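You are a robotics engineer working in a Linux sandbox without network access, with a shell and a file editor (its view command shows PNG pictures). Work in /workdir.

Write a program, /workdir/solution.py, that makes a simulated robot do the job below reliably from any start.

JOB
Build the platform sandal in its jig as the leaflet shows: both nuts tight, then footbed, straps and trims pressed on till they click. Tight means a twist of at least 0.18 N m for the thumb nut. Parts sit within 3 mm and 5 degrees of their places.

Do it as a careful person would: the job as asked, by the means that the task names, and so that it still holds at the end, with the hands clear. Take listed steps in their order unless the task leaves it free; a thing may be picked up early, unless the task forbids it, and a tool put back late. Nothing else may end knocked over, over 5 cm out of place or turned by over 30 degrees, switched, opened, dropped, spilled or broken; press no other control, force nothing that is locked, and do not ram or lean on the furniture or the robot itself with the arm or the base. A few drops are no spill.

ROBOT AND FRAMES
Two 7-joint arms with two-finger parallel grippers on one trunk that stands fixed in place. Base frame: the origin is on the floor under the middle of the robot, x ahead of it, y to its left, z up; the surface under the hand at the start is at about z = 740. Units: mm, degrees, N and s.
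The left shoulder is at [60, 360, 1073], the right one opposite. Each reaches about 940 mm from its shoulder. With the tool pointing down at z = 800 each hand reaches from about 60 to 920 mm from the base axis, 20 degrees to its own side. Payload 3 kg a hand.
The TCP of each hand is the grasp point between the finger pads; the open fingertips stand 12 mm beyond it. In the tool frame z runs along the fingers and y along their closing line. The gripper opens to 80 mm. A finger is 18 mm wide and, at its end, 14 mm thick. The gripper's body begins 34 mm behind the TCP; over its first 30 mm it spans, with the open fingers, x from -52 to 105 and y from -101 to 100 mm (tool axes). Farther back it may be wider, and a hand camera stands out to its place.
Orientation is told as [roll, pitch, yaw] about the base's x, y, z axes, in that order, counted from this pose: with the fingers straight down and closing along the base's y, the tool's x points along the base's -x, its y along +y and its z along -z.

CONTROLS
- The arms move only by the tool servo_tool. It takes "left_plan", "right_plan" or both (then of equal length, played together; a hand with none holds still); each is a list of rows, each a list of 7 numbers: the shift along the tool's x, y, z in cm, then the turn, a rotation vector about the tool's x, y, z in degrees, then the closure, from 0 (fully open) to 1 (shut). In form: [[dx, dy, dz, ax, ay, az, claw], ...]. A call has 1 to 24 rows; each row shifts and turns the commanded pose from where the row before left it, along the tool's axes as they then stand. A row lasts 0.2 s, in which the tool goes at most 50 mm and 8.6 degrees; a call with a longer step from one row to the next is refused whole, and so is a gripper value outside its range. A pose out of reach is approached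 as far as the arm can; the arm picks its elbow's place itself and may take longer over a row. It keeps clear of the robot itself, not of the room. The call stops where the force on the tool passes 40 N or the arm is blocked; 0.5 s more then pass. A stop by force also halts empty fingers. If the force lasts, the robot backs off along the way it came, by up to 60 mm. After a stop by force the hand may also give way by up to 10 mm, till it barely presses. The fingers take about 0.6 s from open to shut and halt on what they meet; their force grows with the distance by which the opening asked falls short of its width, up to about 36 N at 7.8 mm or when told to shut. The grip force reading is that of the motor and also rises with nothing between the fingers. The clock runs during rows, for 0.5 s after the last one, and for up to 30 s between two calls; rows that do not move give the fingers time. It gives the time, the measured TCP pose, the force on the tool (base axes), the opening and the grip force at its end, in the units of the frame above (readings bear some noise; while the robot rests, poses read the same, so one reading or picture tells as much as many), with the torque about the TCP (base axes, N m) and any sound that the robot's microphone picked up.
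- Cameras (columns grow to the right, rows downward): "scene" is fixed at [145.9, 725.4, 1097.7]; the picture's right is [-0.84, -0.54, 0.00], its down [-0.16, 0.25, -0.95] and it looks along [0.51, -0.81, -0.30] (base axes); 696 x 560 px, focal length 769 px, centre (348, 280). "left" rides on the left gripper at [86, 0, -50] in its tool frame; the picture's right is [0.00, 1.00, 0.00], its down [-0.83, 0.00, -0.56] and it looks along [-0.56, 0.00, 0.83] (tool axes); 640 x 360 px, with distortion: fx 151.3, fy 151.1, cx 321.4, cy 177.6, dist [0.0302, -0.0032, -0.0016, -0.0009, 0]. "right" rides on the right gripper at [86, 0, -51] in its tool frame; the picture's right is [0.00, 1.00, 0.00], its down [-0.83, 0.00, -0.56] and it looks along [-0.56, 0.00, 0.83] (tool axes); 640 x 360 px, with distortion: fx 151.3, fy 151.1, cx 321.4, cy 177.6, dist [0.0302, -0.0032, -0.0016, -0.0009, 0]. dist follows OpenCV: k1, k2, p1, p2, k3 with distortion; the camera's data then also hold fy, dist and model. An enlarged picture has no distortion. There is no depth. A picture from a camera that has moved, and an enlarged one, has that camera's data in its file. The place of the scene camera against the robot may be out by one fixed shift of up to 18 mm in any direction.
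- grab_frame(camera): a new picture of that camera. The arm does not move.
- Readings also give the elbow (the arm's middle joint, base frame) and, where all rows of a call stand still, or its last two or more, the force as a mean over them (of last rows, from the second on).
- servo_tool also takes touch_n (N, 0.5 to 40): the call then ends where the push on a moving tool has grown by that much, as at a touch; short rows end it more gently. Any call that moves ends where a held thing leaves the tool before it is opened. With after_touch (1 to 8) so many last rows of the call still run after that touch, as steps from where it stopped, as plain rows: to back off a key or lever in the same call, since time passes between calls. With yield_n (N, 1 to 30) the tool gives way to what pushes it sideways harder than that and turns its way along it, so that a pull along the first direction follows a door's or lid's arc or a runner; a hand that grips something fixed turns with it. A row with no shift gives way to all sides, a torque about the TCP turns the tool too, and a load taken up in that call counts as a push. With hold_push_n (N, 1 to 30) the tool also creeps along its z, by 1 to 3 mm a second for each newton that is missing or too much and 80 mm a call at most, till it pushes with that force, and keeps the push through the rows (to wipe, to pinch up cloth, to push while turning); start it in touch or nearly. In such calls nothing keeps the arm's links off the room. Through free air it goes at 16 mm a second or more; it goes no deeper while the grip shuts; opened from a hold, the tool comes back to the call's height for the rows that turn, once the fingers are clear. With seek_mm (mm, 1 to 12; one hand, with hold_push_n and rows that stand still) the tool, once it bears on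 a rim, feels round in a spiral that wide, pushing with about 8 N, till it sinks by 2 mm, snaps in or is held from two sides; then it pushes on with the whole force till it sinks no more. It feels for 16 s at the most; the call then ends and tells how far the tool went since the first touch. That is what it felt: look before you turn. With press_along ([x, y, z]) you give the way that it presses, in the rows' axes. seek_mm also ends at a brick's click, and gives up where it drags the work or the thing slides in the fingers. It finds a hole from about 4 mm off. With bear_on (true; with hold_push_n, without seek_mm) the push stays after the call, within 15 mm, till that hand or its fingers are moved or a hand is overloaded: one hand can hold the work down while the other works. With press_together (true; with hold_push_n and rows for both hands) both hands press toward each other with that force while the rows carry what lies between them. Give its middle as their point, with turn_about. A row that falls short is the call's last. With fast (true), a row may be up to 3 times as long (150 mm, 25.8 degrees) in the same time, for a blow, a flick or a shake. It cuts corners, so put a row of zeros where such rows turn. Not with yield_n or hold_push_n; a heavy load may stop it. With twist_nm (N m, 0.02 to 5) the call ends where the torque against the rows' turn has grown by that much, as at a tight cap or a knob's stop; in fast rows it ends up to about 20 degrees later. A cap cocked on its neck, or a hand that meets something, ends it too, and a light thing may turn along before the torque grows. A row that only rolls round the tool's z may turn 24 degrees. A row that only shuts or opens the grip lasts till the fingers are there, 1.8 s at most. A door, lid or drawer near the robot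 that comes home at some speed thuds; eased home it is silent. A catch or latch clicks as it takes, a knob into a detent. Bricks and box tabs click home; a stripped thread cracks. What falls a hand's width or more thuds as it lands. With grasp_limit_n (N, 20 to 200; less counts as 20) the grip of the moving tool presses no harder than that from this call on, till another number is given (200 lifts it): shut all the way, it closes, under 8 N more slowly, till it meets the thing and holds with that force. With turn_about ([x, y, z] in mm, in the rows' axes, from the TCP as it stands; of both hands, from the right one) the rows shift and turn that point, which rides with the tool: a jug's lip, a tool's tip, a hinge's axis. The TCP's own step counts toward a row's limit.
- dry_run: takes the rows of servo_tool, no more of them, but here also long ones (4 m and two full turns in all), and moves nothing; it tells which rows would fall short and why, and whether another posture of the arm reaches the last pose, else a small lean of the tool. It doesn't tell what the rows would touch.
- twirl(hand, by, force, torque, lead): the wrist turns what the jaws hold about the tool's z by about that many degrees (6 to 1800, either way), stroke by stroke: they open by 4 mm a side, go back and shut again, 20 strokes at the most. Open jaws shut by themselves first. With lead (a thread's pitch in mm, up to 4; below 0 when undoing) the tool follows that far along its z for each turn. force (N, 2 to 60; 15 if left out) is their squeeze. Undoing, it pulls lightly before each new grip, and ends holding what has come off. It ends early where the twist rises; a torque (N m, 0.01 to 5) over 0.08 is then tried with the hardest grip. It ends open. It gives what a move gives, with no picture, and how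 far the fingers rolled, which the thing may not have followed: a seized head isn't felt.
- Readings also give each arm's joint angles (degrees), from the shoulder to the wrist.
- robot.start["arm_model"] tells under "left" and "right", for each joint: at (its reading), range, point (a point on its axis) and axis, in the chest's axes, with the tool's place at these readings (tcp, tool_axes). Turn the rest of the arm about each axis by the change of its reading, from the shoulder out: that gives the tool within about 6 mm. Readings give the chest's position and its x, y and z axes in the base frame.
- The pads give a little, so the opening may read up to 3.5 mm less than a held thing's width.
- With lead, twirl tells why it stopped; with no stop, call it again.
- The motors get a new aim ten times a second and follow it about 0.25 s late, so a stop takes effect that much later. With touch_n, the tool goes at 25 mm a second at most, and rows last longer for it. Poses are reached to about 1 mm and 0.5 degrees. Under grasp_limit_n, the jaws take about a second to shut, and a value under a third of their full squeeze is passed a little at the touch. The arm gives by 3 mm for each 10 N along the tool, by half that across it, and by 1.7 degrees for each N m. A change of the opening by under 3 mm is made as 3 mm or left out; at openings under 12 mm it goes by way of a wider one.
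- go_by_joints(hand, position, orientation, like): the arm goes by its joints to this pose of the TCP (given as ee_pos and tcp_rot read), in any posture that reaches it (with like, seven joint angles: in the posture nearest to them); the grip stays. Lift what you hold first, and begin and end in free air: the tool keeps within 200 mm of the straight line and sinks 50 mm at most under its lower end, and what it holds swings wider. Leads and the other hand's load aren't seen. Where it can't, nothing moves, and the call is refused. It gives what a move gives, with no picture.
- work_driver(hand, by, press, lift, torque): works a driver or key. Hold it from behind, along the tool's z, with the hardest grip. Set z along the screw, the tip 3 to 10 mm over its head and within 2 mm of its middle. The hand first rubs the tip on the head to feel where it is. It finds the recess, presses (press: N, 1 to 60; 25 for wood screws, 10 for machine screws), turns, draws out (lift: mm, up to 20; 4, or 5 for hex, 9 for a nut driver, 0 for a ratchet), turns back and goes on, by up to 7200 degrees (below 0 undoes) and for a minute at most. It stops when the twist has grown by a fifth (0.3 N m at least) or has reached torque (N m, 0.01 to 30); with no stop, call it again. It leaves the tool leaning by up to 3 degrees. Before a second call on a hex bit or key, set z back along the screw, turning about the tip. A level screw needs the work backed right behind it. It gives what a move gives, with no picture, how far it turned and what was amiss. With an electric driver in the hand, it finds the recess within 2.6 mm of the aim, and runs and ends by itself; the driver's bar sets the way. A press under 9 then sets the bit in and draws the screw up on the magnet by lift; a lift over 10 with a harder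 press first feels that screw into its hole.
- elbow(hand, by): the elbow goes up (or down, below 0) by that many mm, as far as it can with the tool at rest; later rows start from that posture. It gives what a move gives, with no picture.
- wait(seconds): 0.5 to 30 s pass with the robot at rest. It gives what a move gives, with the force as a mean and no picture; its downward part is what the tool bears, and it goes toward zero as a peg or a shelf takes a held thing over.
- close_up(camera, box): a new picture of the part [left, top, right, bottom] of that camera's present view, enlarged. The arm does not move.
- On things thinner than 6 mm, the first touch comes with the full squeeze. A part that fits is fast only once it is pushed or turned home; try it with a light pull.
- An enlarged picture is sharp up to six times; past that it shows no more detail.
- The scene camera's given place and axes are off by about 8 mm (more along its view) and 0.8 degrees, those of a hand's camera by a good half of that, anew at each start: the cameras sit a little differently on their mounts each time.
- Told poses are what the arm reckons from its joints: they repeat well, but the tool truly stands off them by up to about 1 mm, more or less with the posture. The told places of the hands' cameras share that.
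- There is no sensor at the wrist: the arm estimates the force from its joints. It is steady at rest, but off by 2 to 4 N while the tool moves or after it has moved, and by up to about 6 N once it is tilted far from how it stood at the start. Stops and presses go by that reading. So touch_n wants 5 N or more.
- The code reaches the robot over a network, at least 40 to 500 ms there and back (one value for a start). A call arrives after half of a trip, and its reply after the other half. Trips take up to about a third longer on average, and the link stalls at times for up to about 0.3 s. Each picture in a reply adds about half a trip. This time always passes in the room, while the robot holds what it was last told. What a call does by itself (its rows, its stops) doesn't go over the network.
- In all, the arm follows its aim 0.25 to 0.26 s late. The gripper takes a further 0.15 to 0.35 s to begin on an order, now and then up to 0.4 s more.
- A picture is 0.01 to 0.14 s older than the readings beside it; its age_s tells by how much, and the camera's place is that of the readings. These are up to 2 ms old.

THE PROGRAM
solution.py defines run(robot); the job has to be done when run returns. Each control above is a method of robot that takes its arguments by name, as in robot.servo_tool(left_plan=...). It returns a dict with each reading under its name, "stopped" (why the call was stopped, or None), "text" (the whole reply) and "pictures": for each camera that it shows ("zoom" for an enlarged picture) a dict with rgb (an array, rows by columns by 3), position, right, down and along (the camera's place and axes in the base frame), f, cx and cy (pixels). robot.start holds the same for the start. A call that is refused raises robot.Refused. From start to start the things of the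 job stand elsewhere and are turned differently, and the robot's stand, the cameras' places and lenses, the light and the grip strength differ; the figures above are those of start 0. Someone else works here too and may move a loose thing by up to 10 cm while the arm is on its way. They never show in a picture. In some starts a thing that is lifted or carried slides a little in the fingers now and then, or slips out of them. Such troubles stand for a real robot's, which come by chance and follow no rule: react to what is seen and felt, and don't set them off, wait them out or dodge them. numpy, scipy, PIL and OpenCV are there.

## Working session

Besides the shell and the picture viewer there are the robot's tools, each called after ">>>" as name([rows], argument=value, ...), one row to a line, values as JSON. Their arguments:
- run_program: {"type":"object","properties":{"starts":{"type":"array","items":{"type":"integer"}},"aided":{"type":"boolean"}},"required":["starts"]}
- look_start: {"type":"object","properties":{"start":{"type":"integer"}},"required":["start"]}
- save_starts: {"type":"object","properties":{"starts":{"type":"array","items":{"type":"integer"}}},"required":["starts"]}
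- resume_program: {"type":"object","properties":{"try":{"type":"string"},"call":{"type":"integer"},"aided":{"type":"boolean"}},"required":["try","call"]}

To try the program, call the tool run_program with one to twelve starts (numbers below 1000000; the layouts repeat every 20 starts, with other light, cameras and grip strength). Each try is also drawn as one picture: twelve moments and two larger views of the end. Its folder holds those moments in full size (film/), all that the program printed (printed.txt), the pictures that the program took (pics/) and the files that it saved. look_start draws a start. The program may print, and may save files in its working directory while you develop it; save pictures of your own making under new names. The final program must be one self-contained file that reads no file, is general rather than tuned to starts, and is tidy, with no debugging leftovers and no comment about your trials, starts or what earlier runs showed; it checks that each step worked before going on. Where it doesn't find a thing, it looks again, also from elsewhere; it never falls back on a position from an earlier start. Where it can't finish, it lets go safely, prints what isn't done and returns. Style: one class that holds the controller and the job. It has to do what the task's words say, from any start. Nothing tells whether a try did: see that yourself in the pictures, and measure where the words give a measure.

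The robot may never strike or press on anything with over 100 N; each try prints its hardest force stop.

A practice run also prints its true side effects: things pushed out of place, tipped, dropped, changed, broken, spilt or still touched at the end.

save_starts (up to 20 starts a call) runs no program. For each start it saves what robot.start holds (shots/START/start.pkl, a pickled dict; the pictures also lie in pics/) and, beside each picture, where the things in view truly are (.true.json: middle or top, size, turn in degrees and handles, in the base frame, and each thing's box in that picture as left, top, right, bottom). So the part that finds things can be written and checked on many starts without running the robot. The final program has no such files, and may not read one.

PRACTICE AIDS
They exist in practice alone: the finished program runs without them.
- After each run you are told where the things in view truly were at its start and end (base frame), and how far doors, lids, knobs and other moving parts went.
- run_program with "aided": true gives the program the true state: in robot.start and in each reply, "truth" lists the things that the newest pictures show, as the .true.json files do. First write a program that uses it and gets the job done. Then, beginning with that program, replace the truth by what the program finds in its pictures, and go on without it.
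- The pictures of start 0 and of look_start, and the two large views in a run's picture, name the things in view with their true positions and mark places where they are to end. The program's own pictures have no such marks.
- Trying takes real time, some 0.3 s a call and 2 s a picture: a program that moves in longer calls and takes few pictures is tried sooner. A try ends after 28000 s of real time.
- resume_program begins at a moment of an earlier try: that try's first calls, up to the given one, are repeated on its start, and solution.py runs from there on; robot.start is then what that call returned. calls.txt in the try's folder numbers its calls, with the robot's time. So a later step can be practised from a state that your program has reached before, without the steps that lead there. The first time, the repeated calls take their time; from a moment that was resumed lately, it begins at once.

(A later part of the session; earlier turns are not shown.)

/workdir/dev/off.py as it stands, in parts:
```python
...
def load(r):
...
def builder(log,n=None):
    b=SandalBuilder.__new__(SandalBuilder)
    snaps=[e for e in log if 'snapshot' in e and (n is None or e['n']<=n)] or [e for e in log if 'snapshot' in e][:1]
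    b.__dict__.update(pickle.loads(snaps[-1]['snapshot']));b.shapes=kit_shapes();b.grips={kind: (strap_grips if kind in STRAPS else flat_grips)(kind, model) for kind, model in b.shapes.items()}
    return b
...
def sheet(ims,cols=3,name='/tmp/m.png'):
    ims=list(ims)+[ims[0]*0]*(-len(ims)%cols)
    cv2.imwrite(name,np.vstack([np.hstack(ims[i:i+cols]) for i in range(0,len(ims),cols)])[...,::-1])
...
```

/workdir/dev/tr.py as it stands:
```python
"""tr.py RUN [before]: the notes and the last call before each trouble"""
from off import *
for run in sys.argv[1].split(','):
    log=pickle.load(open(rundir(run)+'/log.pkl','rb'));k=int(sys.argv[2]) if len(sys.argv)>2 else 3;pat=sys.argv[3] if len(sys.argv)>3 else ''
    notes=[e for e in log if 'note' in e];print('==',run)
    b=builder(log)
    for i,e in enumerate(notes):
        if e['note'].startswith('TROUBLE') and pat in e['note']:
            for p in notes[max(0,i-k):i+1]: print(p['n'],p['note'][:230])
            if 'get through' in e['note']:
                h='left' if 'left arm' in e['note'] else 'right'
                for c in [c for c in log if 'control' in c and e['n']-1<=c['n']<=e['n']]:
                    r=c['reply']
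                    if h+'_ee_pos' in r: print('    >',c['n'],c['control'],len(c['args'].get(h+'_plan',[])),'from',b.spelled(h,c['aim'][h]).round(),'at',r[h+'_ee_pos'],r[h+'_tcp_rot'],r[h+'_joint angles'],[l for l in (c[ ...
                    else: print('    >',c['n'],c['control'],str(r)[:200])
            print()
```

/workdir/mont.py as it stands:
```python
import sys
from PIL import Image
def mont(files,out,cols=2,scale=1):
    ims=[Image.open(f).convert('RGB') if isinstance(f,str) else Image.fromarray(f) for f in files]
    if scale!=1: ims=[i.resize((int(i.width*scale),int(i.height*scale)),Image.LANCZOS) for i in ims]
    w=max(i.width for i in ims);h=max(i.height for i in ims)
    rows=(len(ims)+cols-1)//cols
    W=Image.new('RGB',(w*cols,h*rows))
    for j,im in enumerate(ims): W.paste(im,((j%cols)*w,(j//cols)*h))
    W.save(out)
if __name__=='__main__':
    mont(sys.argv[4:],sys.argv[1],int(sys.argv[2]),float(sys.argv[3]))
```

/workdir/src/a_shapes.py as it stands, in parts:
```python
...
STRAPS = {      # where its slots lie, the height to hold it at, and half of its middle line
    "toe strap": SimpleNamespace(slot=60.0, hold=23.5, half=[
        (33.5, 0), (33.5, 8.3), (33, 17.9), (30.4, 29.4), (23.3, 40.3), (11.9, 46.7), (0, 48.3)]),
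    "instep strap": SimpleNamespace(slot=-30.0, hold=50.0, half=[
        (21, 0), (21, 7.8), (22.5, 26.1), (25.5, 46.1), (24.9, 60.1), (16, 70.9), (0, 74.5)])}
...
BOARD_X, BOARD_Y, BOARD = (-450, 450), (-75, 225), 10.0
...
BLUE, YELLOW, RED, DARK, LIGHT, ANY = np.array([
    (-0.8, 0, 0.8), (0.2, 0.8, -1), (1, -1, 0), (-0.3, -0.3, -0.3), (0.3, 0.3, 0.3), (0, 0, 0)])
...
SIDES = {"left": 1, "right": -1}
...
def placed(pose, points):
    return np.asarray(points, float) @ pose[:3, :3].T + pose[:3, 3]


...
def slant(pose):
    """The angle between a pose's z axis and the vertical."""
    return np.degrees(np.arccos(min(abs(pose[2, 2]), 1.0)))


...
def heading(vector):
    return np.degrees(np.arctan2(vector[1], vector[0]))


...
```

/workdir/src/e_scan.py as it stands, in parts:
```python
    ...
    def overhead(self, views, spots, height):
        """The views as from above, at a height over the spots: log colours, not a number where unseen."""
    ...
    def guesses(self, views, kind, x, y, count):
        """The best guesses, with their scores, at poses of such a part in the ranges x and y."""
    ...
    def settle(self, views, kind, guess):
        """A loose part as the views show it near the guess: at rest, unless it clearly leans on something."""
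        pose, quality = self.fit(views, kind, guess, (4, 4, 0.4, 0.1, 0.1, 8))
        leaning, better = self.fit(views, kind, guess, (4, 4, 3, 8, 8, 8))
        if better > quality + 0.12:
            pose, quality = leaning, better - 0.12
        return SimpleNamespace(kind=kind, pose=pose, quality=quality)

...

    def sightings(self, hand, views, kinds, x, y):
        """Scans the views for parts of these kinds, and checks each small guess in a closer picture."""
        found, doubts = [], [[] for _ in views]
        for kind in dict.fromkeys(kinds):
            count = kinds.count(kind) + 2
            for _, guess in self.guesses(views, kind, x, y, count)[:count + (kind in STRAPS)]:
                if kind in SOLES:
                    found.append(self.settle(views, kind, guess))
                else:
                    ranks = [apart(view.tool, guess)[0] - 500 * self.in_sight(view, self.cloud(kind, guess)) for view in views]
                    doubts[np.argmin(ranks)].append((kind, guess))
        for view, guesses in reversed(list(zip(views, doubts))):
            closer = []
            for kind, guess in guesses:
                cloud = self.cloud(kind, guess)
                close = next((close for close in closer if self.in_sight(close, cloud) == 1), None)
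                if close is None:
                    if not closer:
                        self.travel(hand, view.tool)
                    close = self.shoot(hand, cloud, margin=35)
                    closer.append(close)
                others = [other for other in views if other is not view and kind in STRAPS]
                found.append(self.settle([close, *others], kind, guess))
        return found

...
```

```bash
cd /workdir/dev; python tr.py 021_start28,021_start30,021_start29,021_start26 3 | cut -c1-260
```

```text
== 021_start28
103   feel 20 False [-0.   0.3  1.4] [0.4, 1.0, 0.7] None
108   sight blue layer q0.84 [-0.8  0.7 -0.3] [0.2 0.  0.1]
108 STEP 1 yellow layer 
108 TROUBLE ['attempt', 'carry_out', 'carry_out', 'fetch'] Trouble('no yellow layer was found')

108 TROUBLE ['attempt', 'carry_out', 'carry_out', 'fetch'] Trouble('no yellow layer was found')
108 STEP 1 yellow layer AGAIN
153 survey [('but', 796, -78, 754, 0.91), ('nut', 789, 58, 754, 0.87), ('nut', 753, -119, 754, 0.86), ('dai', 775, -10, 756, 0.78), ('blu', 755, 260, 755, 0.67), ('blu', 756, 370, 755, 0.63), ('foo', 811, -420, 757, 0.63), ('ins', 851
153 TROUBLE ['attempt', 'carry_out', 'carry_out', 'fetch'] Trouble('no yellow layer was found')

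293   feel 6 True [-0.2  1.1  1.3] [1.3, -0.2, -0.4] None
299   inspect [0.91, 0.95, 0.91, 0.95] [-2.5 -0.1  0.3] [-0. -0. -0.]
301   inspect [0.12, 0.15, 0.37, 0.46] [0. 0. 0.] [0. 0. 0.]
301 TROUBLE ['fetch', 'reach_for', 'inspect', 'inspect'] Trouble('the yellow layer is not where it was')

372   load q0.94 [ 0.4 -0.2  0.6] [0.1 0.6 0. ] gap 20.5
372 set_down [666. 185. 765.  11. -11. 225.]
374   feel 6 False [ 0.4 -0.3  2. ] [1.0, -0.3, 0.8] None
376 TROUBLE ['attempt', 'carry_out', 'carry_out', 'fetch'] Trouble('no yellow layer was found')

376 TROUBLE ['attempt', 'carry_out', 'carry_out', 'fetch'] Trouble('no yellow layer was found')
376 STEP 3 yellow layer AGAIN
423 survey [('nut', 755, 184, 754, 0.83), ('nut', 662, -246, 755, 0.81), ('dai', 752, -247, 756, 0.71), ('blu', 755, 371, 755, 0.71), ('but', 666, 185, 754, 0.67), ('toe', 510, 80, 768, 0.64), ('ins', 510, -139, 752, 0.64), ('foo', 81
423 TROUBLE ['attempt', 'carry_out', 'carry_out', 'fetch'] Trouble('no yellow layer was found')

== 021_start30
154   load q0.90 [ 0.7  0.9 -1.5] [-0.1 -0.5  0.2] gap 23.4
154 set_down [ 654. -246.  764.    0.   -0.   45.]
156   feel 6 True [ 0.9  0.4 12.2] [-0.7, -1.2, 0.3] None
158 TROUBLE ['attempt', 'carry_out', 'carry_out', 'fetch'] Trouble('no yellow layer was found')

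158 TROUBLE ['attempt', 'carry_out', 'carry_out', 'fetch'] Trouble('no yellow layer was found')
158 STEP 3 yellow layer AGAIN
209 survey [('but', 689, -59, 756, 0.92), ('nut', 697, 65, 756, 0.86), ('blu', 656, 371, 757, 0.83), ('foo', 654, -429, 759, 0.8), ('dai', 689, -3, 757, 0.8), ('ins', 781, -77, 763, 0.54), ('yel', 199, -335, 747, 0.46)]
238 TROUBLE ['attempt', 'carry_out', 'carry_out', 'fetch'] Trouble('no hand can take the yellow layer where it lies')

365   sight blue layer q0.76 [-2.7 -0.  -0.9] [-0.2  0.1 -1. ]
366   sight nut q0.91 [ 0.6 -0.4  0.6] [-0.3 -0.   3.2]
366 STEP 6 nut 
366 TROUBLE ['attempt', 'carry_out', 'carry_out', 'fetch'] Trouble('no nut was found')

426    twirl  [580.3  52.4 837.8]
427    twirl  [580.1  50.8 838.3]
428    twirl the jaws are shut, and hold nothing [578.7  49.  840.3]
428 TROUBLE ['attempt', 'carry_out', 'carry_out', 'screw_down'] Trouble('the nut came off its stud')

486    press 20 -1.1999999999999318 [-3.6, -3.9, 17.8] snap
492   sight footbed q0.88 [ 0.8 -0.2 -2.3] [ 0.2 -0.2 -0.2]
492 STEP 8 toe strap 
492 TROUBLE ['attempt', 'carry_out', 'carry_out', 'fetch'] Trouble('no hand can take the toe strap where it lies')

547   load q0.74 [ 0.4 -0.2  0.6] [ 0.1 -0.1 -0.2] gap 36.6
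547 set_down [655. 184. 766.   0.  -0. -60.]
549   feel 6 True [-1.2  0.2  1.9] [1.8, -0.3, 2.0] None
551 TROUBLE ['attempt', 'carry_out', 'carry_out', 'fetch'] Trouble('no hand can take the toe strap where it lies')

== 021_start29
0 STEP 0 blue layer 
44 TROUBLE ['attempt', 'survey', 'survey', 'look_from'] Trouble("the left camera can't get a view")

0 STEP 0 blue layer 
44 TROUBLE ['attempt', 'survey', 'survey', 'look_from'] Trouble("the left camera can't get a view")
44 STEP 0 blue layer AGAIN
46 TROUBLE ['attempt', 'survey', 'survey', 'look_from'] Trouble("the left camera can't get a view")

44 STEP 0 blue layer AGAIN
46 TROUBLE ['attempt', 'survey', 'survey', 'look_from'] Trouble("the left camera can't get a view")
46 STEP 0 blue layer AGAIN
48 TROUBLE ['attempt', 'survey', 'survey', 'look_from'] Trouble("the left camera can't get a view")

46 STEP 0 blue layer AGAIN
48 TROUBLE ['attempt', 'survey', 'survey', 'look_from'] Trouble("the left camera can't get a view")
48 STEP 0 blue layer AGAIN
50 TROUBLE ['attempt', 'survey', 'survey', 'look_from'] Trouble("the left camera can't get a view")

48 STEP 0 blue layer AGAIN
50 TROUBLE ['attempt', 'survey', 'survey', 'look_from'] Trouble("the left camera can't get a view")
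50 STEP 0 blue layer AGAIN
52 TROUBLE ['attempt', 'survey', 'survey', 'look_from'] Trouble("the left camera can't get a view")

50 STEP 0 blue layer AGAIN
52 TROUBLE ['attempt', 'survey', 'survey', 'look_from'] Trouble("the left camera can't get a view")
52 STEP 0 blue layer AGAIN
54 TROUBLE ['attempt', 'survey', 'survey', 'look_from'] Trouble("the left camera can't get a view")

== 021_start26
301 take footbed right w 57 [ 625. -464.  765.   -0.    0.  179.] cost 3.3
304   load q0.78 [ 0.7  0.1 -0.5] [-0.1 -0.  -0.3] gap 55.4
305    ! servo_tool  stopped in row 7 (right hand): the held thing left the tool; the commanded pose is now the measured one
305 TROUBLE ['carry_out', 'lower', 'travel', 'move'] Trouble('the right arm did not get through (stopped in row 7 (right hand): the held thing left the tool; the commanded pose is now the measured one)')
    > 304 close_up {'stopped': None, '1.03 times; it has an f, cx and cy of its own': ''}
    > 305 servo_tool 15 from [ 625. -465.  795.   -0.    0.  179.] at [606.7, -317.7, 870.5] [-0.1, 0.0, 142.6] [111.7, -63.8, -100.8, 121.9, -72.1, 67.8, -94.9] []

372    press 26 -1.400000000000091 [-6.3, -3.6, 24.1] snap
378   sight footbed q0.90 [ 0.2  0.5 -0.5] [-0.1 -0.  -0.1]
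378 STEP 8 toe strap 
378 TROUBLE ['attempt', 'carry_out', 'carry_out', 'fetch'] Trouble('no toe strap was found')
```

```bash
cd /workdir/dev; cat > /tmp/a.py <<'E'
from off import *
for r in ('021_start28','021_start30','021_start26'):
    log,V=load(r)
    for e in log:
        if 'note' in e and e['note'].startswith('survey'): print(r,e['n'],e['note'].replace('np.float64','')[:420])
    T=V[0].truth
log,V=load('021_start28')
S=[v for v in V if 'survey' in v.tag and 'sightings' not in v.tag]
print([(v.n,v.tag) for v in S])
sheet([cv2.resize(v.rgb,(640,360)) for v in S[:9]],3)
for t in V[8].truth: print(t)
E
python - < /tmp/a.py; cat ../runs/021_start28/printed.txt
```

```text
021_start28 89 survey [('nut', 750, -117, 754, 0.94), ('nut', 789, 60, 754, 0.87), ('but', 794, -77, 754, 0.86), ('dai', 773, -8, 756, 0.83), ('blu', 754, -320, 755, 0.75), ('blu', 756, 260, 756, 0.71), ('foo', 811, -421, 758, 0.65), ('toe', 862, 27, 778, 0.63), ('ins', 853, -106, 762, 0.6), ('blu', 757, 370, 755, 0.59)]
021_start28 153 survey [('but', 796, -78, 754, 0.91), ('nut', 789, 58, 754, 0.87), ('nut', 753, -119, 754, 0.86), ('dai', 775, -10, 756, 0.78), ('blu', 755, 260, 755, 0.67), ('blu', 756, 370, 755, 0.63), ('foo', 811, -420, 757, 0.63), ('ins', 851, -108, 765, 0.49), ('toe', 858, 28, 778, 0.39)]
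021_start28 193 survey [('foo', 810, -420, 757, 0.86), ('blu', 756, 371, 755, 0.83), ('yel', 755, -209, 755, 0.82), ('but', 795, -76, 754, 0.79), ('dai', 774, -8, 756, 0.76), ('nut', 752, -117, 754, 0.73), ('blu', 755, 260, 755, 0.71), ('toe', 862, 27, 778, 0.7), ('nut', 789, 60, 754, 0.69), ('yel', 757, 150, 755, 0.68), ('ins', 852, -104, 762, 0.55)]
021_start28 346 survey [('nut', 790, 60, 754, 0.86), ('but', 796, -76, 754, 0.83), ('nut', 663, -243, 754, 0.74), ('dai', 753, -245, 756, 0.74), ('ins', 511, -139, 752, 0.68), ('foo', 810, -419, 761, 0.64), ('blu', 756, 371, 755, 0.56), ('toe', 504, 71, 752, 0.37)]
021_start28 423 survey [('nut', 755, 184, 754, 0.83), ('nut', 662, -246, 755, 0.81), ('dai', 752, -247, 756, 0.71), ('blu', 755, 371, 755, 0.71), ('but', 666, 185, 754, 0.67), ('toe', 510, 80, 768, 0.64), ('ins', 510, -139, 752, 0.64), ('foo', 811, -420, 757, 0.62)]
021_start28 461 survey [('nut', 662, -244, 754, 0.88), ('but', 665, 186, 754, 0.83), ('blu', 756, 371, 755, 0.79), ('nut', 755, 186, 754, 0.75), ('foo', 810, -420, 758, 0.74), ('dai', 753, -246, 756, 0.73), ('yel', 780, 242, 755, 0.72), ('ins', 511, -138, 752, 0.62), ('toe', 510, 82, 768, 0.43)]
021_start30 85 survey [('nut', 675, -117, 756, 0.92), ('but', 691, -59, 756, 0.91), ('blu', 655, -319, 756, 0.86), ('foo', 654, -429, 758, 0.81), ('dai', 691, -3, 757, 0.8), ('nut', 698, 65, 756, 0.79), ('blu', 656, 260, 757, 0.68), ('blu', 656, 369, 759, 0.67), ('yel', 657, 150, 757, 0.66), ('ins', 782, -75, 766, 0.65), ('toe', 765, 26, 779, 0.61)]
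021_start30 209 survey [('but', 689, -59, 756, 0.92), ('nut', 697, 65, 756, 0.86), ('blu', 656, 371, 757, 0.83), ('foo', 654, -429, 759, 0.8), ('dai', 689, -3, 757, 0.8), ('ins', 781, -77, 763, 0.54), ('yel', 199, -335, 747, 0.46)]
021_start30 275 survey [('blu', 656, 370, 757, 0.9), ('but', 690, -59, 756, 0.89), ('nut', 697, 65, 756, 0.83), ('foo', 655, -429, 758, 0.83), ('yel', 655, -208, 757, 0.82), ('dai', 690, -2, 757, 0.8), ('ins', 782, -76, 763, 0.74), ('toe', 763, 27, 779, 0.65)]
021_start30 405 survey [('but', 689, -59, 756, 0.9), ('dai', 689, -3, 757, 0.81), ('nut', 691, -288, 756, 0.74), ('foo', 654, -429, 758, 0.72), ('ins', 781, -76, 763, 0.69), ('toe', 771, -61, 777, 0.42)]
021_start30 536 survey [('but', 689, -57, 756, 0.96), ('dai', 688, -2, 757, 0.82), ('toe', 770, -81, 763, 0.43), ('ins', 771, -62, 785, 0.4)]
021_start30 586 survey [('but', 689, -59, 756, 0.92), ('dai', 654, 184, 757, 0.75), ('ins', 781, -76, 763, 0.74), ('toe', 763, 27, 782, 0.59)]
021_start26 83 survey [('nut', 675, -215, 755, 0.84), ('but', 689, -158, 755, 0.81), ('dai', 689, -102, 756, 0.8), ('blu', 656, 160, 756, 0.79), ('blu', 717, 308, 756, 0.79), ('nut', 660, -47, 756, 0.79), ('toe', 762, -73, 778, 0.78), ('blu', 654, -420, 756, 0.72), ('yel', 655, 50, 756, 0.72), ('ins', 796, -212, 762, 0.66), ('yel', 654, -310, 756, 0.65), ('foo', 655, -530, 758, 0.62)]
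021_start26 356 survey [('but', 690, -158, 755, 0.88), ('dai', 688, -103, 756, 0.8), ('foo', 637, -376, 758, 0.78), ('ins', 795, -212, 766, 0.53)]
021_start26 413 survey [('dai', 688, -102, 756, 0.78), ('toe', 762, -73, 778, 0.78), ('but', 689, -159, 755, 0.58), ('ins', 796, -211, 762, 0.53)]
[(54, 'module_as_main/_run_code/build/attempt/attempt/survey/survey'), (57, 'module_as_main/_run_code/build/attempt/attempt/survey/survey'), (60, 'module_as_main/_run_code/build/attempt/attempt/survey/survey'), (75, 'module_as_main/_run_code/build/attempt/attempt/survey/survey'), (78, 'module_as_main/_run_code/build/attempt/attempt/survey/survey'), (81, 'module_as_main/_run_code/build/attempt/attempt/survey/survey'), (117, 'module_as_main/_run_code/build/attempt/attempt/survey/survey'), (120, 'module_as_main/_run_code/build/attempt/attempt/survey/survey'), (123, 'module_as_main/_run_code/build/attempt/attempt/survey/survey'), (138, 'module_as_main/_run_code/build/attempt/attempt/survey/survey'), (141, 'module_as_main/_run_code/build/attempt/attempt/survey/survey'), (144, 'module_as_main/_run_code/build/attempt/attempt/survey/survey'), (161, 'module_as_main/_run_code/build/attempt/attempt/survey/survey'), (164, 'module_as_main/_run_code/build/attempt/attempt/survey/survey'), (167, 'module_as_main/_run_code/build/attempt/attempt/survey/survey'), (181, 'module_as_main/_run_code/build/attempt/attempt/survey/survey'), (184, 'module_as_main/_run_code/build/attempt/attempt/survey/survey'), (187, 'module_as_main/_run_code/build/attempt/attempt/survey/survey'), (309, 'module_as_main/_run_code/build/attempt/attempt/survey/survey'), (312, 'module_as_main/_run_code/build/attempt/attempt/survey/survey'), (315, 'module_as_main/_run_code/build/attempt/attempt/survey/survey'), (330, 'module_as_main/_run_code/build/attempt/attempt/survey/survey'),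 (333, 'module_as_main/_run_code/build/attempt/attempt/survey/survey'), (336, 'module_as_main/_run_code/build/attempt/attempt/survey/survey'), (386, 'module_as_main/_run_code/build/attempt/attempt/survey/survey'), (389, 'module_as_main/_run_code/build/attempt/attempt/survey/survey'), (392, 'module_as_main/_run_code/build/attempt/attempt/survey/survey'), (407, 'module_as_main/_run_code/build/attempt/attempt/survey/survey'), (410, 'module_as_main/_run_code/build/attempt/attempt/survey/survey'), (413, 'module_as_main/_run_code/build/attempt/attempt/survey/survey'), (431, 'module_as_main/_run_code/build/attempt/attempt/survey/survey'), (434, 'module_as_main/_run_code/build/attempt/attempt/survey/survey'), (437, 'module_as_main/_run_code/build/attempt/attempt/survey/survey'), (449, 'module_as_main/_run_code/build/attempt/attempt/survey/survey'), (452, 'module_as_main/_run_code/build/attempt/attempt/survey/survey'), (455, 'module_as_main/_run_code/build/attempt/attempt/survey/survey')]
{'name': 'platform layer', 'centre': [755.0, 260.0, 756.0], 'size': [224.0, 82.0, 12.0], 'yaw': 0.0, 'tilt': 0, 'foot_top_z': [750.0, 762.0]}
{'name': 'platform layer', 'centre': [755.0, -210.0, 756.0], 'size': [224.0, 82.0, 12.0], 'yaw': 0.0, 'tilt': 0, 'foot_top_z': [750.0, 762.0]}
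{'name': 'platform layer', 'centre': [755.0, -320.0, 756.0], 'size': [224.0, 82.0, 12.0], 'yaw': 0.0, 'tilt': 0, 'foot_top_z': [750.0, 762.0]}
{'name': 'platform layer', 'centre': [755.0, 150.0, 756.0], 'size': [224.0, 82.0, 12.0], 'yaw': 0.0, 'tilt': 0, 'foot_top_z': [750.0, 762.0]}
{'name': 'platform layer', 'centre': [755.0, 370.0, 756.0], 'size': [224.0, 82.0, 12.0], 'yaw': 0.0, 'tilt': 0, 'foot_top_z': [750.0, 762.0]}
{'name': 'thumb nut', 'centre': [790.0, 60.0, 755.0], 'size': [26.0, 26.0, 10.0], 'yaw': 90.0, 'tilt': 0, 'foot_top_z': [750.0, 760.0]}
{'name': 'thumb nut', 'centre': [753.0, -118.0, 755.0], 'size': [26.0, 26.0, 10.0], 'yaw': -77.0, 'tilt': 0, 'foot_top_z': [750.0, 760.0]}
{'name': 'sandal footbed', 'centre': [811.0, -421.0, 758.0], 'size': [224.0, 82.0, 16.0], 'yaw': -3.0, 'tilt': 0, 'foot_top_z': [750.0, 766.0]}
{'name': 'toe strap', 'centre': [863.0, 28.0, 778.0], 'size': [26.0, 71.0, 57.0], 'yaw': 0.0, 'tilt': 0, 'foot_top_z': [750.0, 807.0]}
{'name': 'instep strap', 'centre': [852.0, -108.0, 763.0], 'size': [26.0, 56.0, 83.0], 'yaw': -77.0, 'tilt': 90, 'foot_top_z': [750.0, 776.0]}
{'name': 'daisy trim', 'centre': [775.0, -8.0, 758.0], 'size': [38.0, 38.0, 16.0], 'yaw': 35.0, 'tilt': 0, 'foot_top_z': [750.0, 765.0]}
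{'name': 'strap button', 'centre': [796.0, -77.0, 757.0], 'size': [22.0, 22.0, 14.0], 'yaw': 100.0, 'tilt': 0, 'foot_top_z': [750.0, 764.0]}
{'name': 'sandal outsole', 'centre': [680.0, -30.0, 789.0], 'size': [224.0, 82.0, 78.0], 'yaw': -90.0, 'tilt': 0, 'foot_top_z': [750.0, 828.0]}
{'name': 'sandal project board', 'centre': [755.0, -30.0, 748.0], 'size': [900.0, 300.0, 16.0], 'yaw': -90.0, 'tilt': 0, 'foot_top_z': [740.0, 756.0]}
{'name': 'napkin', 'centre': [741.0, 561.0, 756.0], 'corners': [[596.0, 599.0, 746.0], [752.0, 495.0, 741.0], [877.0, 559.0, 741.0], [757.0, 683.0, 741.0]], 'top_z': 797.0, 'own_corners': [[877.0, 559.0, 741.0], [777.0, 519.0, 742.0], [651.0, 622.0, 741.0], [757.0, 683.0, 741.0]], 'lies_open': 0.31}
{'name': 'sandal leaflet', 'centre': [1027.0, -49.0, 873.0], 'size': [420.0, 193.0, 265.0], 'yaw': -89.0, 'tilt': 0, 'foot_top_z': [740.0, 1005.0]}
Step 2: no yellow layer was found.
Step 2: no yellow layer was found.
Step 4: the yellow layer is not where it was.
Step 4: no yellow layer was found.
Step 4: no yellow layer was found.
The sandal is built.
calls 728 clock 1672.0 real 2522 cpu 187
```

View /tmp/m.png

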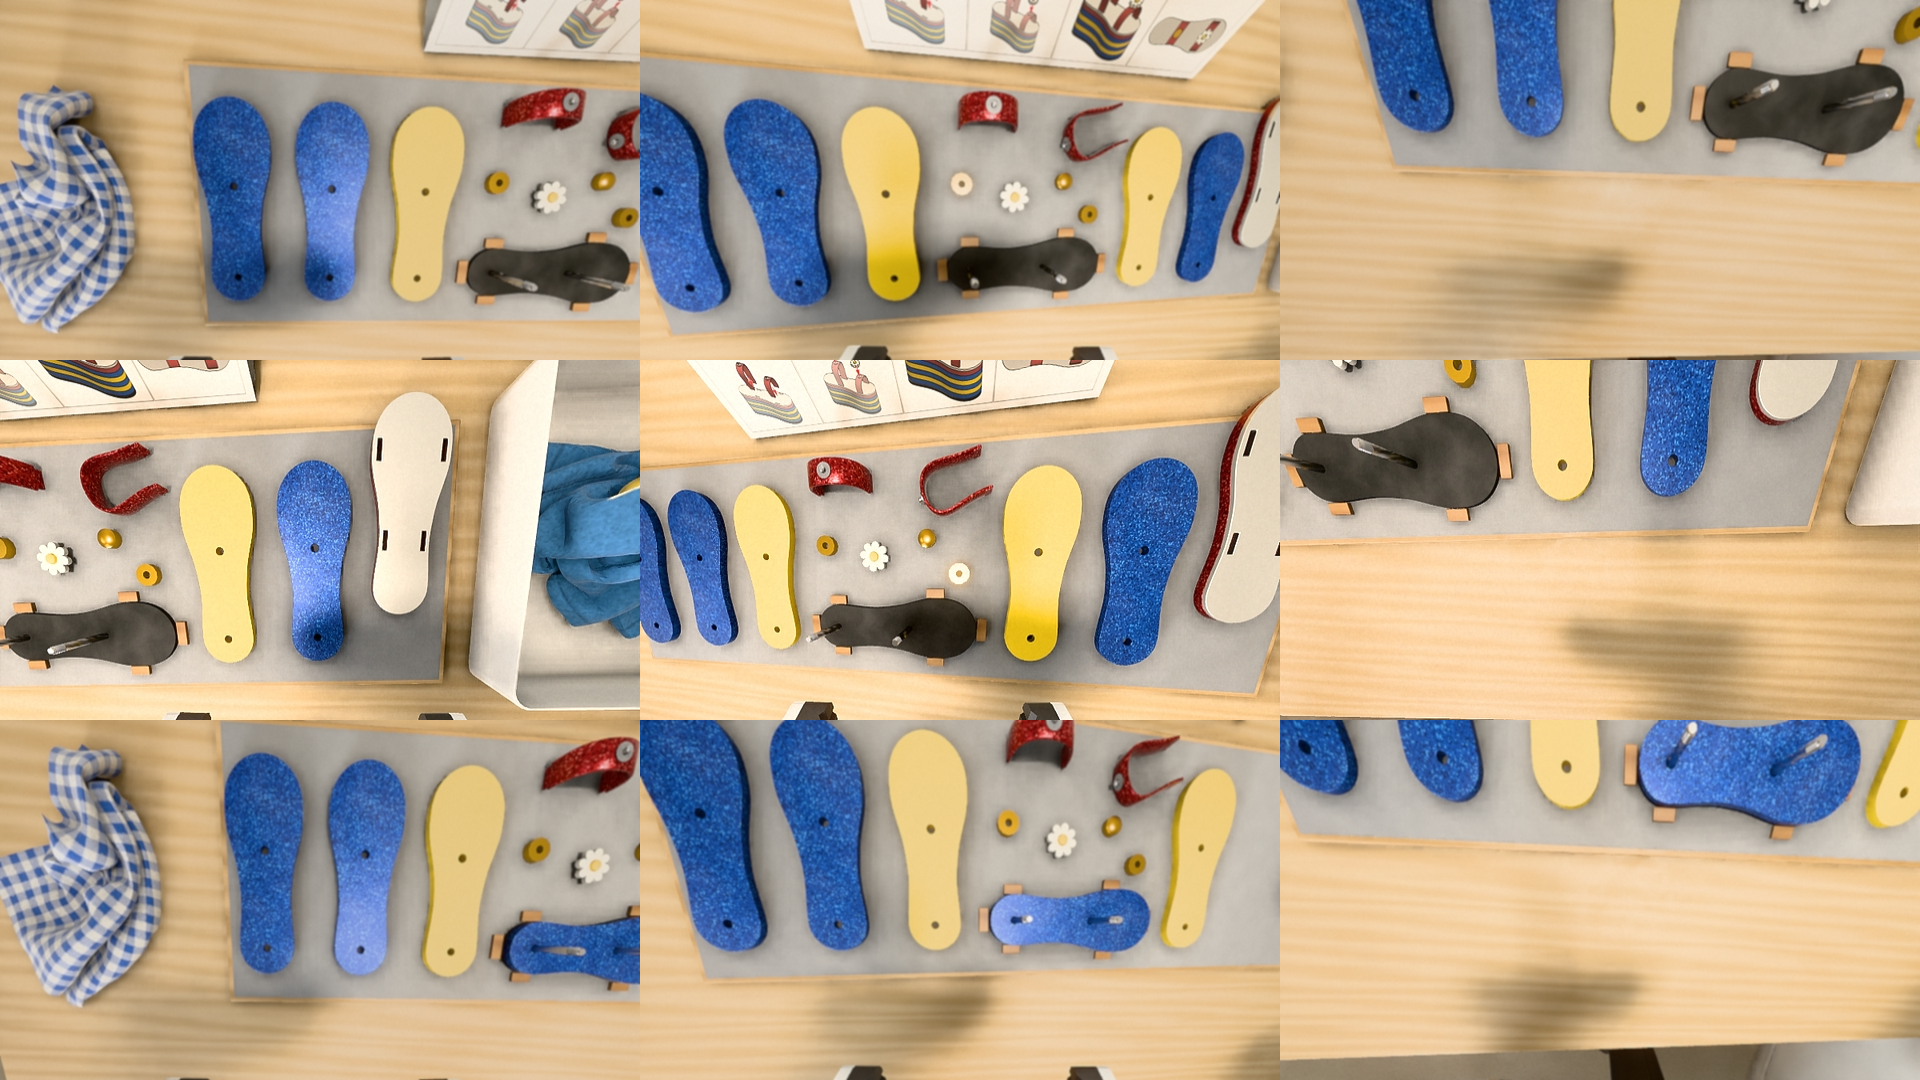

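```bash
cd /workdir/dev; cat > /tmp/a.py <<'E'
from off import *
for r,lo in (('021_start28',(54,75,117,138)),('021_start30',None)):
    log,V=load(r)
    S=[v for v in V if 'survey' in v.tag and 'sightings' not in v.tag]
    for k in range(0,12,3):
        vs=S[k:k+3];b=builder(log,vs[0].n);hand=vs[0].hand
        outward = np.sign(b.board[1, 0]) * SIDES[hand]
        ends = placed(b.board, [(-40 * outward, BOARD_Y[0] - 220, 0), (520 * outward, BOARD_Y[1] + 50, 0)])
        x,y=np.sort(ends, axis=0).T[:2]
        print(r,vs[0].n,hand,'grey',[round(float(v.grey@YELLOW),2) for v in vs])
        for sc,g in b.guesses(vs,'yellow layer',x,y,4):
            p=b.settle(vs,'yellow layer',g);print('   ',round(sc,2),g[:3,3],round(heading(g[:3,0])),round(p.quality,2))
        for t in vs[0].truth:
            if 'layer' in t['name'] and abs(abs(t['centre'][1]-b.board[1,3])-180)<30:
                sp=np.array([[[*t['centre'][:2],750]]],float)+np.array([[[20,0,0],[40,0,0],[-20,0,0]]])
                print('    true',t['centre'],(b.overhead(vs,sp,12)@YELLOW)[:,0].round(2).tolist())
E
python - < /tmp/a.py 2>&1 | cut -c1-250
```

```text
021_start28 54 left grey [0.04, 0.06, 0.09]
    true [755.0, -210.0, 756.0] [[nan, nan, nan], [1.11, 0.41, 0.37], [nan, nan, nan]]
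    true [755.0, 150.0, 756.0] [[0.72, 0.39, 0.37], [0.56, 0.55, 0.63], [nan, nan, 0.33]]
021_start28 75 right grey [0.07, 0.07, 0.08]
    true [755.0, -210.0, 756.0] [[0.93, 0.41, 0.37], [0.28, 0.46, 0.46], [nan, nan, 0.37]]
    true [755.0, 150.0, 756.0] [[nan, nan, nan], [1.02, 0.38, 0.35], [nan, nan, nan]]
021_start28 117 left grey [0.04, 0.05, 0.07]
    0.28 [307.5  61.6 739.2] 94 0.24
    0.25 [ 752.5 -195.9  749.2] 0 0.25
    true [755.0, -210.0, 756.0] [[nan, nan, nan], [1.03, 0.41, 0.37], [nan, nan, nan]]
    true [755.0, 150.0, 756.0] [[1.39, 0.38, 0.36], [0.36, 0.37, 0.35], [nan, nan, nan]]
021_start28 138 right grey [0.07, 0.07, 0.07]
    0.38 [755.3 136.7 749.2] 0 0.42
    0.26 [770.3 116.7 749.2] 30 0.29
    0.26 [785.3 109.2 749.2] -146 0.23
    true [755.0, -210.0, 756.0] [[1.12, 0.42, 0.37], [0.25, 0.42, 0.38], [nan, nan, nan]]
    true [755.0, 150.0, 756.0] [[nan, nan, nan], [0.63, 0.37, 0.36], [nan, nan, nan]]
021_start30 54 left grey [0.08, 0.09, 0.09]
    0.79 [655.3 150.5 750.7] 0 0.66
    0.34 [712.8 140.5 750.7] -8 0.17
    0.33 [745.3 143.  750.7] 171 0.23
    true [655.0, -210.0, 756.0] [[nan, nan, nan], [0.62, 0.4, 0.34], [nan, nan, nan]]
    true [655.0, 150.0, 756.0] [[0.98, 0.59, 0.57], [0.81, 1.01, 1.64], [nan, nan, 0.6]]
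021_start30 74 right grey [0.09, 0.07, 0.09]
    0.31 [713.  131.7 750.7] -15 0.19
    0.31 [660.5 131.7 750.7] 13 0.37
    0.29 [728.  129.2 750.7] -18 0.26
    0.28 [693.  136.7 750.7] 154 0.2
    true [655.0, -210.0, 756.0] [[0.61, 0.37, 0.33], [0.73, 0.54, 0.52], [nan, nan, 0.33]]
    true [655.0, 150.0, 756.0] [[nan, nan, nan], [0.9, 0.61, 0.57], [nan, nan, nan]]
021_start30 167 left grey [0.08, 0.09, 0.09]
    0.55 [207.8  48.  740.7] -92 0.41
    0.55 [207.8  33.  740.7] -92 0.43
    0.53 [207.8  68.  740.7] -92 0.43
    0.48 [207.8  -2.  740.7] -92 0.42
    true [655.0, -210.0, 756.0] [[nan, nan, nan], [0.87, 0.45, 0.36], [nan, nan, nan]]
021_start30 193 right grey [0.09, 0.07, 0.1]
    0.53 [ 200.5 -335.8  740.7] -95 0.46
    0.53 [ 203.  -295.8  740.7] -92 0.4
    0.52 [ 203.  -283.3  740.7] -92 0.42
    0.5 [ 205.5 -110.8  740.7] 90 0.46
    true [655.0, -210.0, 756.0] [[0.8, 0.42, 0.35], [0.27, 0.46, 0.36], [nan, nan, nan]]
```

```bash
cd /workdir/dev; cat > /tmp/a.py <<'E'
from off import *
ims=[]
for r,lo,hi in (('021_start30',492,537),('021_start26',310,357)):
    log,V=load(r)
    S=[v for v in V if 'survey' in v.tag and 'sightings' not in v.tag and lo<v.n<hi]
    print([v.n for v in S])
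    for v in S[:2]+S[3:5]: 
        im=v.rgb.copy();im[v.free==0]//=2;ims.append(cv2.resize(im,(640,360)))
    for vs in (S[:3],S[3:]):
        b=builder(log,vs[0].n);hand=vs[0].hand
        outward = np.sign(b.board[1, 0]) * SIDES[hand]
        ends = placed(b.board, [(-40 * outward, BOARD_Y[0] - 220, 0), (520 * outward, BOARD_Y[1] + 50, 0)])
        x,y=np.sort(ends, axis=0).T[:2]
        for k in STRAPS:
            print(r,hand,k,[(round(float(sc),2),placed(g,b.shapes[k].middle).round().tolist(),round(slant(g))) for sc,g in b.guesses(vs,k,x,y,3)[:5]])
    print([(e['fit'][:3],placed(e['pose'],b.shapes[e['fit']].middle).round().tolist(),round(e['q'],2)) for e in log if e.get('fit') in STRAPS and lo<e['n']<hi][::2])
sheet(ims,3)
E
python - < /tmp/a.py 2>&1 | cut -c1-900
```

```text
[499, 502, 505, 520, 523, 526]
021_start30 left toe strap [(0.78, [752.0, 30.0, 779.0], 0), (0.76, [767.0, 25.0, 763.0], 90), (0.74, [767.0, -68.0, 777.0], 45), (0.73, [772.0, -80.0, 763.0], 90), (0.72, [765.0, -70.0, 784.0], 85)]
021_start30 left instep strap [(0.75, [786.0, -82.0, 763.0], 90), (0.72, [763.0, 23.0, 763.0], 90), (0.71, [773.0, -62.0, 785.0], 45), (0.71, [758.0, -62.0, 785.0], 45), (0.69, [771.0, -27.0, 763.0], 90)]
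021_start30 right toe strap [(0.74, [773.0, -69.0, 763.0], 90), (0.72, [770.0, 24.0, 763.0], 90), (0.72, [773.0, -84.0, 779.0], 0), (0.72, [768.0, -84.0, 777.0], 45), (0.71, [758.0, 19.0, 779.0], 0)]
021_start30 right instep strap [(0.8, [783.0, -76.0, 763.0], 90), (0.7, [743.0, 4.0, 792.0], 0), (0.68, [761.0, 27.0, 763.0], 90), (0.68, [771.0, -86.0, 785.0], 45), (0.67, [763.0, -71.0, 785.0], 45)]
[('toe', [755.0, 27.0, 779.0], 0.36), ('toe', [768.0, -68.0, 777.0], 0.38), ('toe', [770.0, -81.0, 763.0], 0.43), ('ins', [784.0, -80.0, 763.0], 0.41), ('ins', [771.0, -62.0, 785.0], 0.4), ('ins', [757.0, -60.0, 785.0], 0.38), ('toe', [767.0, 25.0, 763.0], 0.3), ('ins', [762.0, 22.0, 763.0], 0.27), ('toe', [771.0, -68.0, 763.0], 0.33), ('toe', [770.0, 24.0, 763.0], 0.34), ('toe', [767.0, -86.0, 777.0], 0.34), ('ins', [743.0, 7.0, 792.0], 0.23), ('ins', [761.0, 28.0, 763.0], 0.28), ('ins', [772.0, -87.0, 785.0], 0.39), ('toe', [773.0, -84.0, 779.0], 0.29), ('ins', [782.0, -74.0, 763.0], 0.41)]
[319, 322, 325, 338, 341, 344]
021_start26 left toe strap [(0.76, [752.0, -68.0, 778.0], 0), (0.75, [764.0, -71.0, 762.0], 90), (0.68, [782.0, -88.0, 783.0], 85), (0.67, [782.0, -108.0, 776.0], 45), (0.65, [749.0, -53.0, 783.0], 85)]
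021_start26 left instep strap [(0.69, [760.0, -75.0, 762.0], 90), (0.64, [773.0, -195.0, 784.0], 45), (0.62, [763.0, -67.0, 778.0], 85), (0.62, [743.0, -187.0, 784.0], 45), (0.62, [745.0, -50.0, 784.0], 45)]
021_start26 right toe strap [(0.67, [749.0, -81.0, 778.0], 0), (0.65, [749.0, -76.0, 762.0], 90), (0.65, [742.0, -86.0, 783.0], 85), (0.65, [742.0, -98.0, 783.0], 85), (0.65, [757.0, -76.0, 776.0], 45)]
021_start26 right instep strap [(0.64, [753.0, -85.0, 784.0], 45), (0.63, [743.0, -93.0, 791.0], 0), (0.62, [743.0, -73.0, 762.0], 90), (0.61, [793.0, -210.0, 762.0], 90), (0.6, [760.0, -80.0, 778.0], 85)]
[('toe', [753.0, -70.0, 778.0], 0.28), ('ins', [773.0, -196.0, 784.0], 0.34), ('ins', [742.0, -185.0, 784.0], 0.23), ('toe', [765.0, -70.0, 762.0], 0.27), ('toe', [783.0, -89.0, 783.0], 0.33), ('toe', [780.0, -109.0, 776.0], 0.3), ('ins', [760.0, -75.0, 762.0], 0.27), ('ins', [762.0, -67.0, 778.0], 0.27), ('toe', [750.0, -81.0, 778.0], 0.22), ('toe', [748.0, -76.0, 762.0], 0.21), ('toe', [742.0, -86.0, 783.0], 0.16), ('toe', [742.0, -98.0, 783.0], 0.22), ('ins', [752.0, -84.0, 784.0], 0.38), ('ins', [742.0, -92.0, 791.0], 0.19), ('ins', [742.0, -72.0, 762.0], 0.19), ('ins', [795.0, -210.0, 762.0], 0.47)]
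```

View /tmp/m.png

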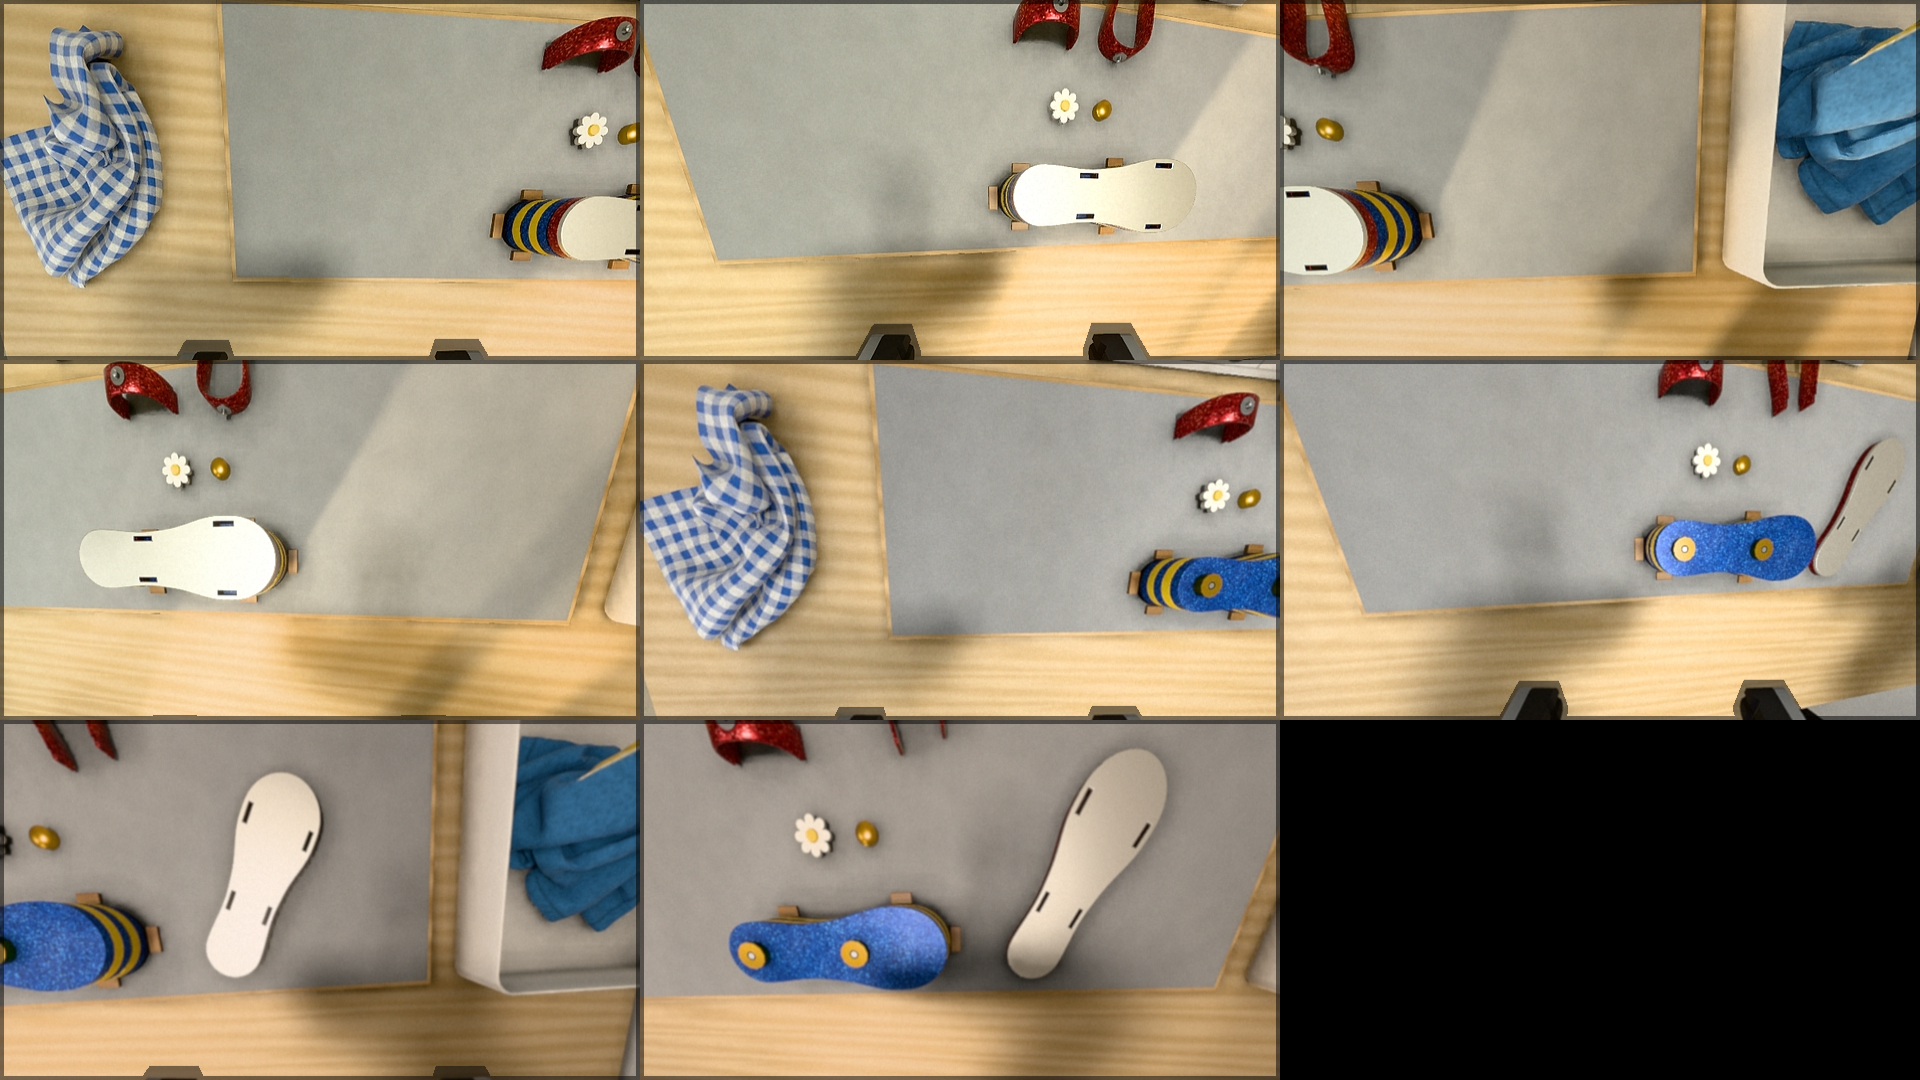

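```bash
cd /workdir/dev; python tr.py 021_start21 6 missed | cut -c1-250; grep -n -B4 -A3 "passed\|40 N\|force on" ../runs/021_start27/notes.txt | cut -c1-250 | head -60; cat > /tmp/a.py <<'E'
from off import *
log,V=load('021_start29')
b=builder(log,44);print(b.board[:3,3])
for e in log:
    if 'control' in e and 40<=e['n']<=46: print(e['n'],e['control'],str(e['text'])[:500] if e['control']=='dry_run' else (e['reply'].get('left_ee_pos'),e['reply'].get('left_joint angles')))
E
python - < /tmp/a.py
```

```text
== 021_start21
207   sight blue layer q0.81 [ 0.2 -0.1 -0.6] [-0.4  0.3  0. ]
207 STEP 5 nut 
210   inspect [0.78, 0.92, 0.89, 0.92] [-0.   0.9 -1.8] [ 2.8  2.3 -0.2]
212   inspect [0.89, 0.93, 0.89, 0.93] [-2.3  3.5  0.1] [-0.  -0.   0.3]
213   feel 10 False [-0.4  0.2 -0.3] [0.0, -0.2, 1.8] None
213 take nut left w 26.0 [688.  13. 763.  -0.  -0. -30.] cost 7.8
216 TROUBLE ['carry_out', 'fetch', 'take', 'take'] Trouble('the fingers missed the nut')

66-279 t478   inspect [0.82, 0.87, 0.81, 0.87] [ 1.8 -1.7  0.1] [-0.   0.   0.1]
67-281 t479   inspect [0.78, 0.87, 0.77, 0.87] [-0.1  0.2  0.1] [ 0.  -0.  -0.4]
68-282 t482   feel 10 False [ 0.5 -0.4  0.9] [-1.1, -0.3, 1.6] None
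69-282 t482 take button right w 22.0 [ 672. -207.  763.    0.   -0.   15.] cost 5.7
70:283 t483    ! servo_tool  stopped in row 1 (right hand): the force on the tool passed its limit at 40 N (the readings are from after the stop); the commanded pose is now the me
71-285 t484   load q0.87 [0. 0. 0.] [0. 0. 0.] gap 0.0
72-285 t484 TROUBLE ['take', 'take', 'check_load', 'check_load'] Trouble('the button has slipped out of the fingers')
73-285 t484 STEP 3 yellow layer AGAIN
--
75-329 t569   inspect [0.8, 0.85, 0.8, 0.86] [-0.1 -0.7  0. ] [-0.  -0.   0.2]
76-331 t571   inspect [0.79, 0.87, 0.78, 0.88] [-0.1 -0.1  0.1] [-0.   0.  -0.1]
77-332 t574   feel 10 False [0.4 0.4 0.8] [-1.0, 0.3, 2.1] None
78-332 t574 take button right w 22.0 [ 671. -206.  763.   -0.    0.  164.] cost 6.2
79:333 t575    ! servo_tool  stopped in row 1 (right hand): the force on the tool passed its limit at 40 N (the readings are from after the stop); the commanded pose is now the me
80-335 t576   load q0.19 [ 1.1 -0.1  5.3] [ 0.  -1.7 -0. ] gap 20.1
81-335 t576 set_down [658.  34. 763.   0.  -0.  45.]
82-336 t580 TROUBLE ['set_down', 'set_down', 'travel', 'move'] Trouble('the right arm did not get through (out of reach)')
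[591.4 307.2 753.8]
40 close_up (None, None)
41 dry_run every row is in reach
42 servo_tool ([499.9, 420.3, 1022.9], [24.5, -16.7, -31.7, 141.7, -10.8, 53.3, 0.6])
43 close_up (None, None)
44 servo_tool ([499.9, 420.3, 1023.0], [24.5, -16.7, -31.7, 141.7, -10.8, 53.3, 0.6])
45 servo_tool ([499.9, 420.4, 1022.9], [24.5, -16.7, -31.7, 141.7, -10.8, 53.3, 0.6])
46 servo_tool ([499.8, 420.4, 1022.9], [24.5, -16.7, -31.7, 141.7, -10.8, 53.3, 0.6])
```

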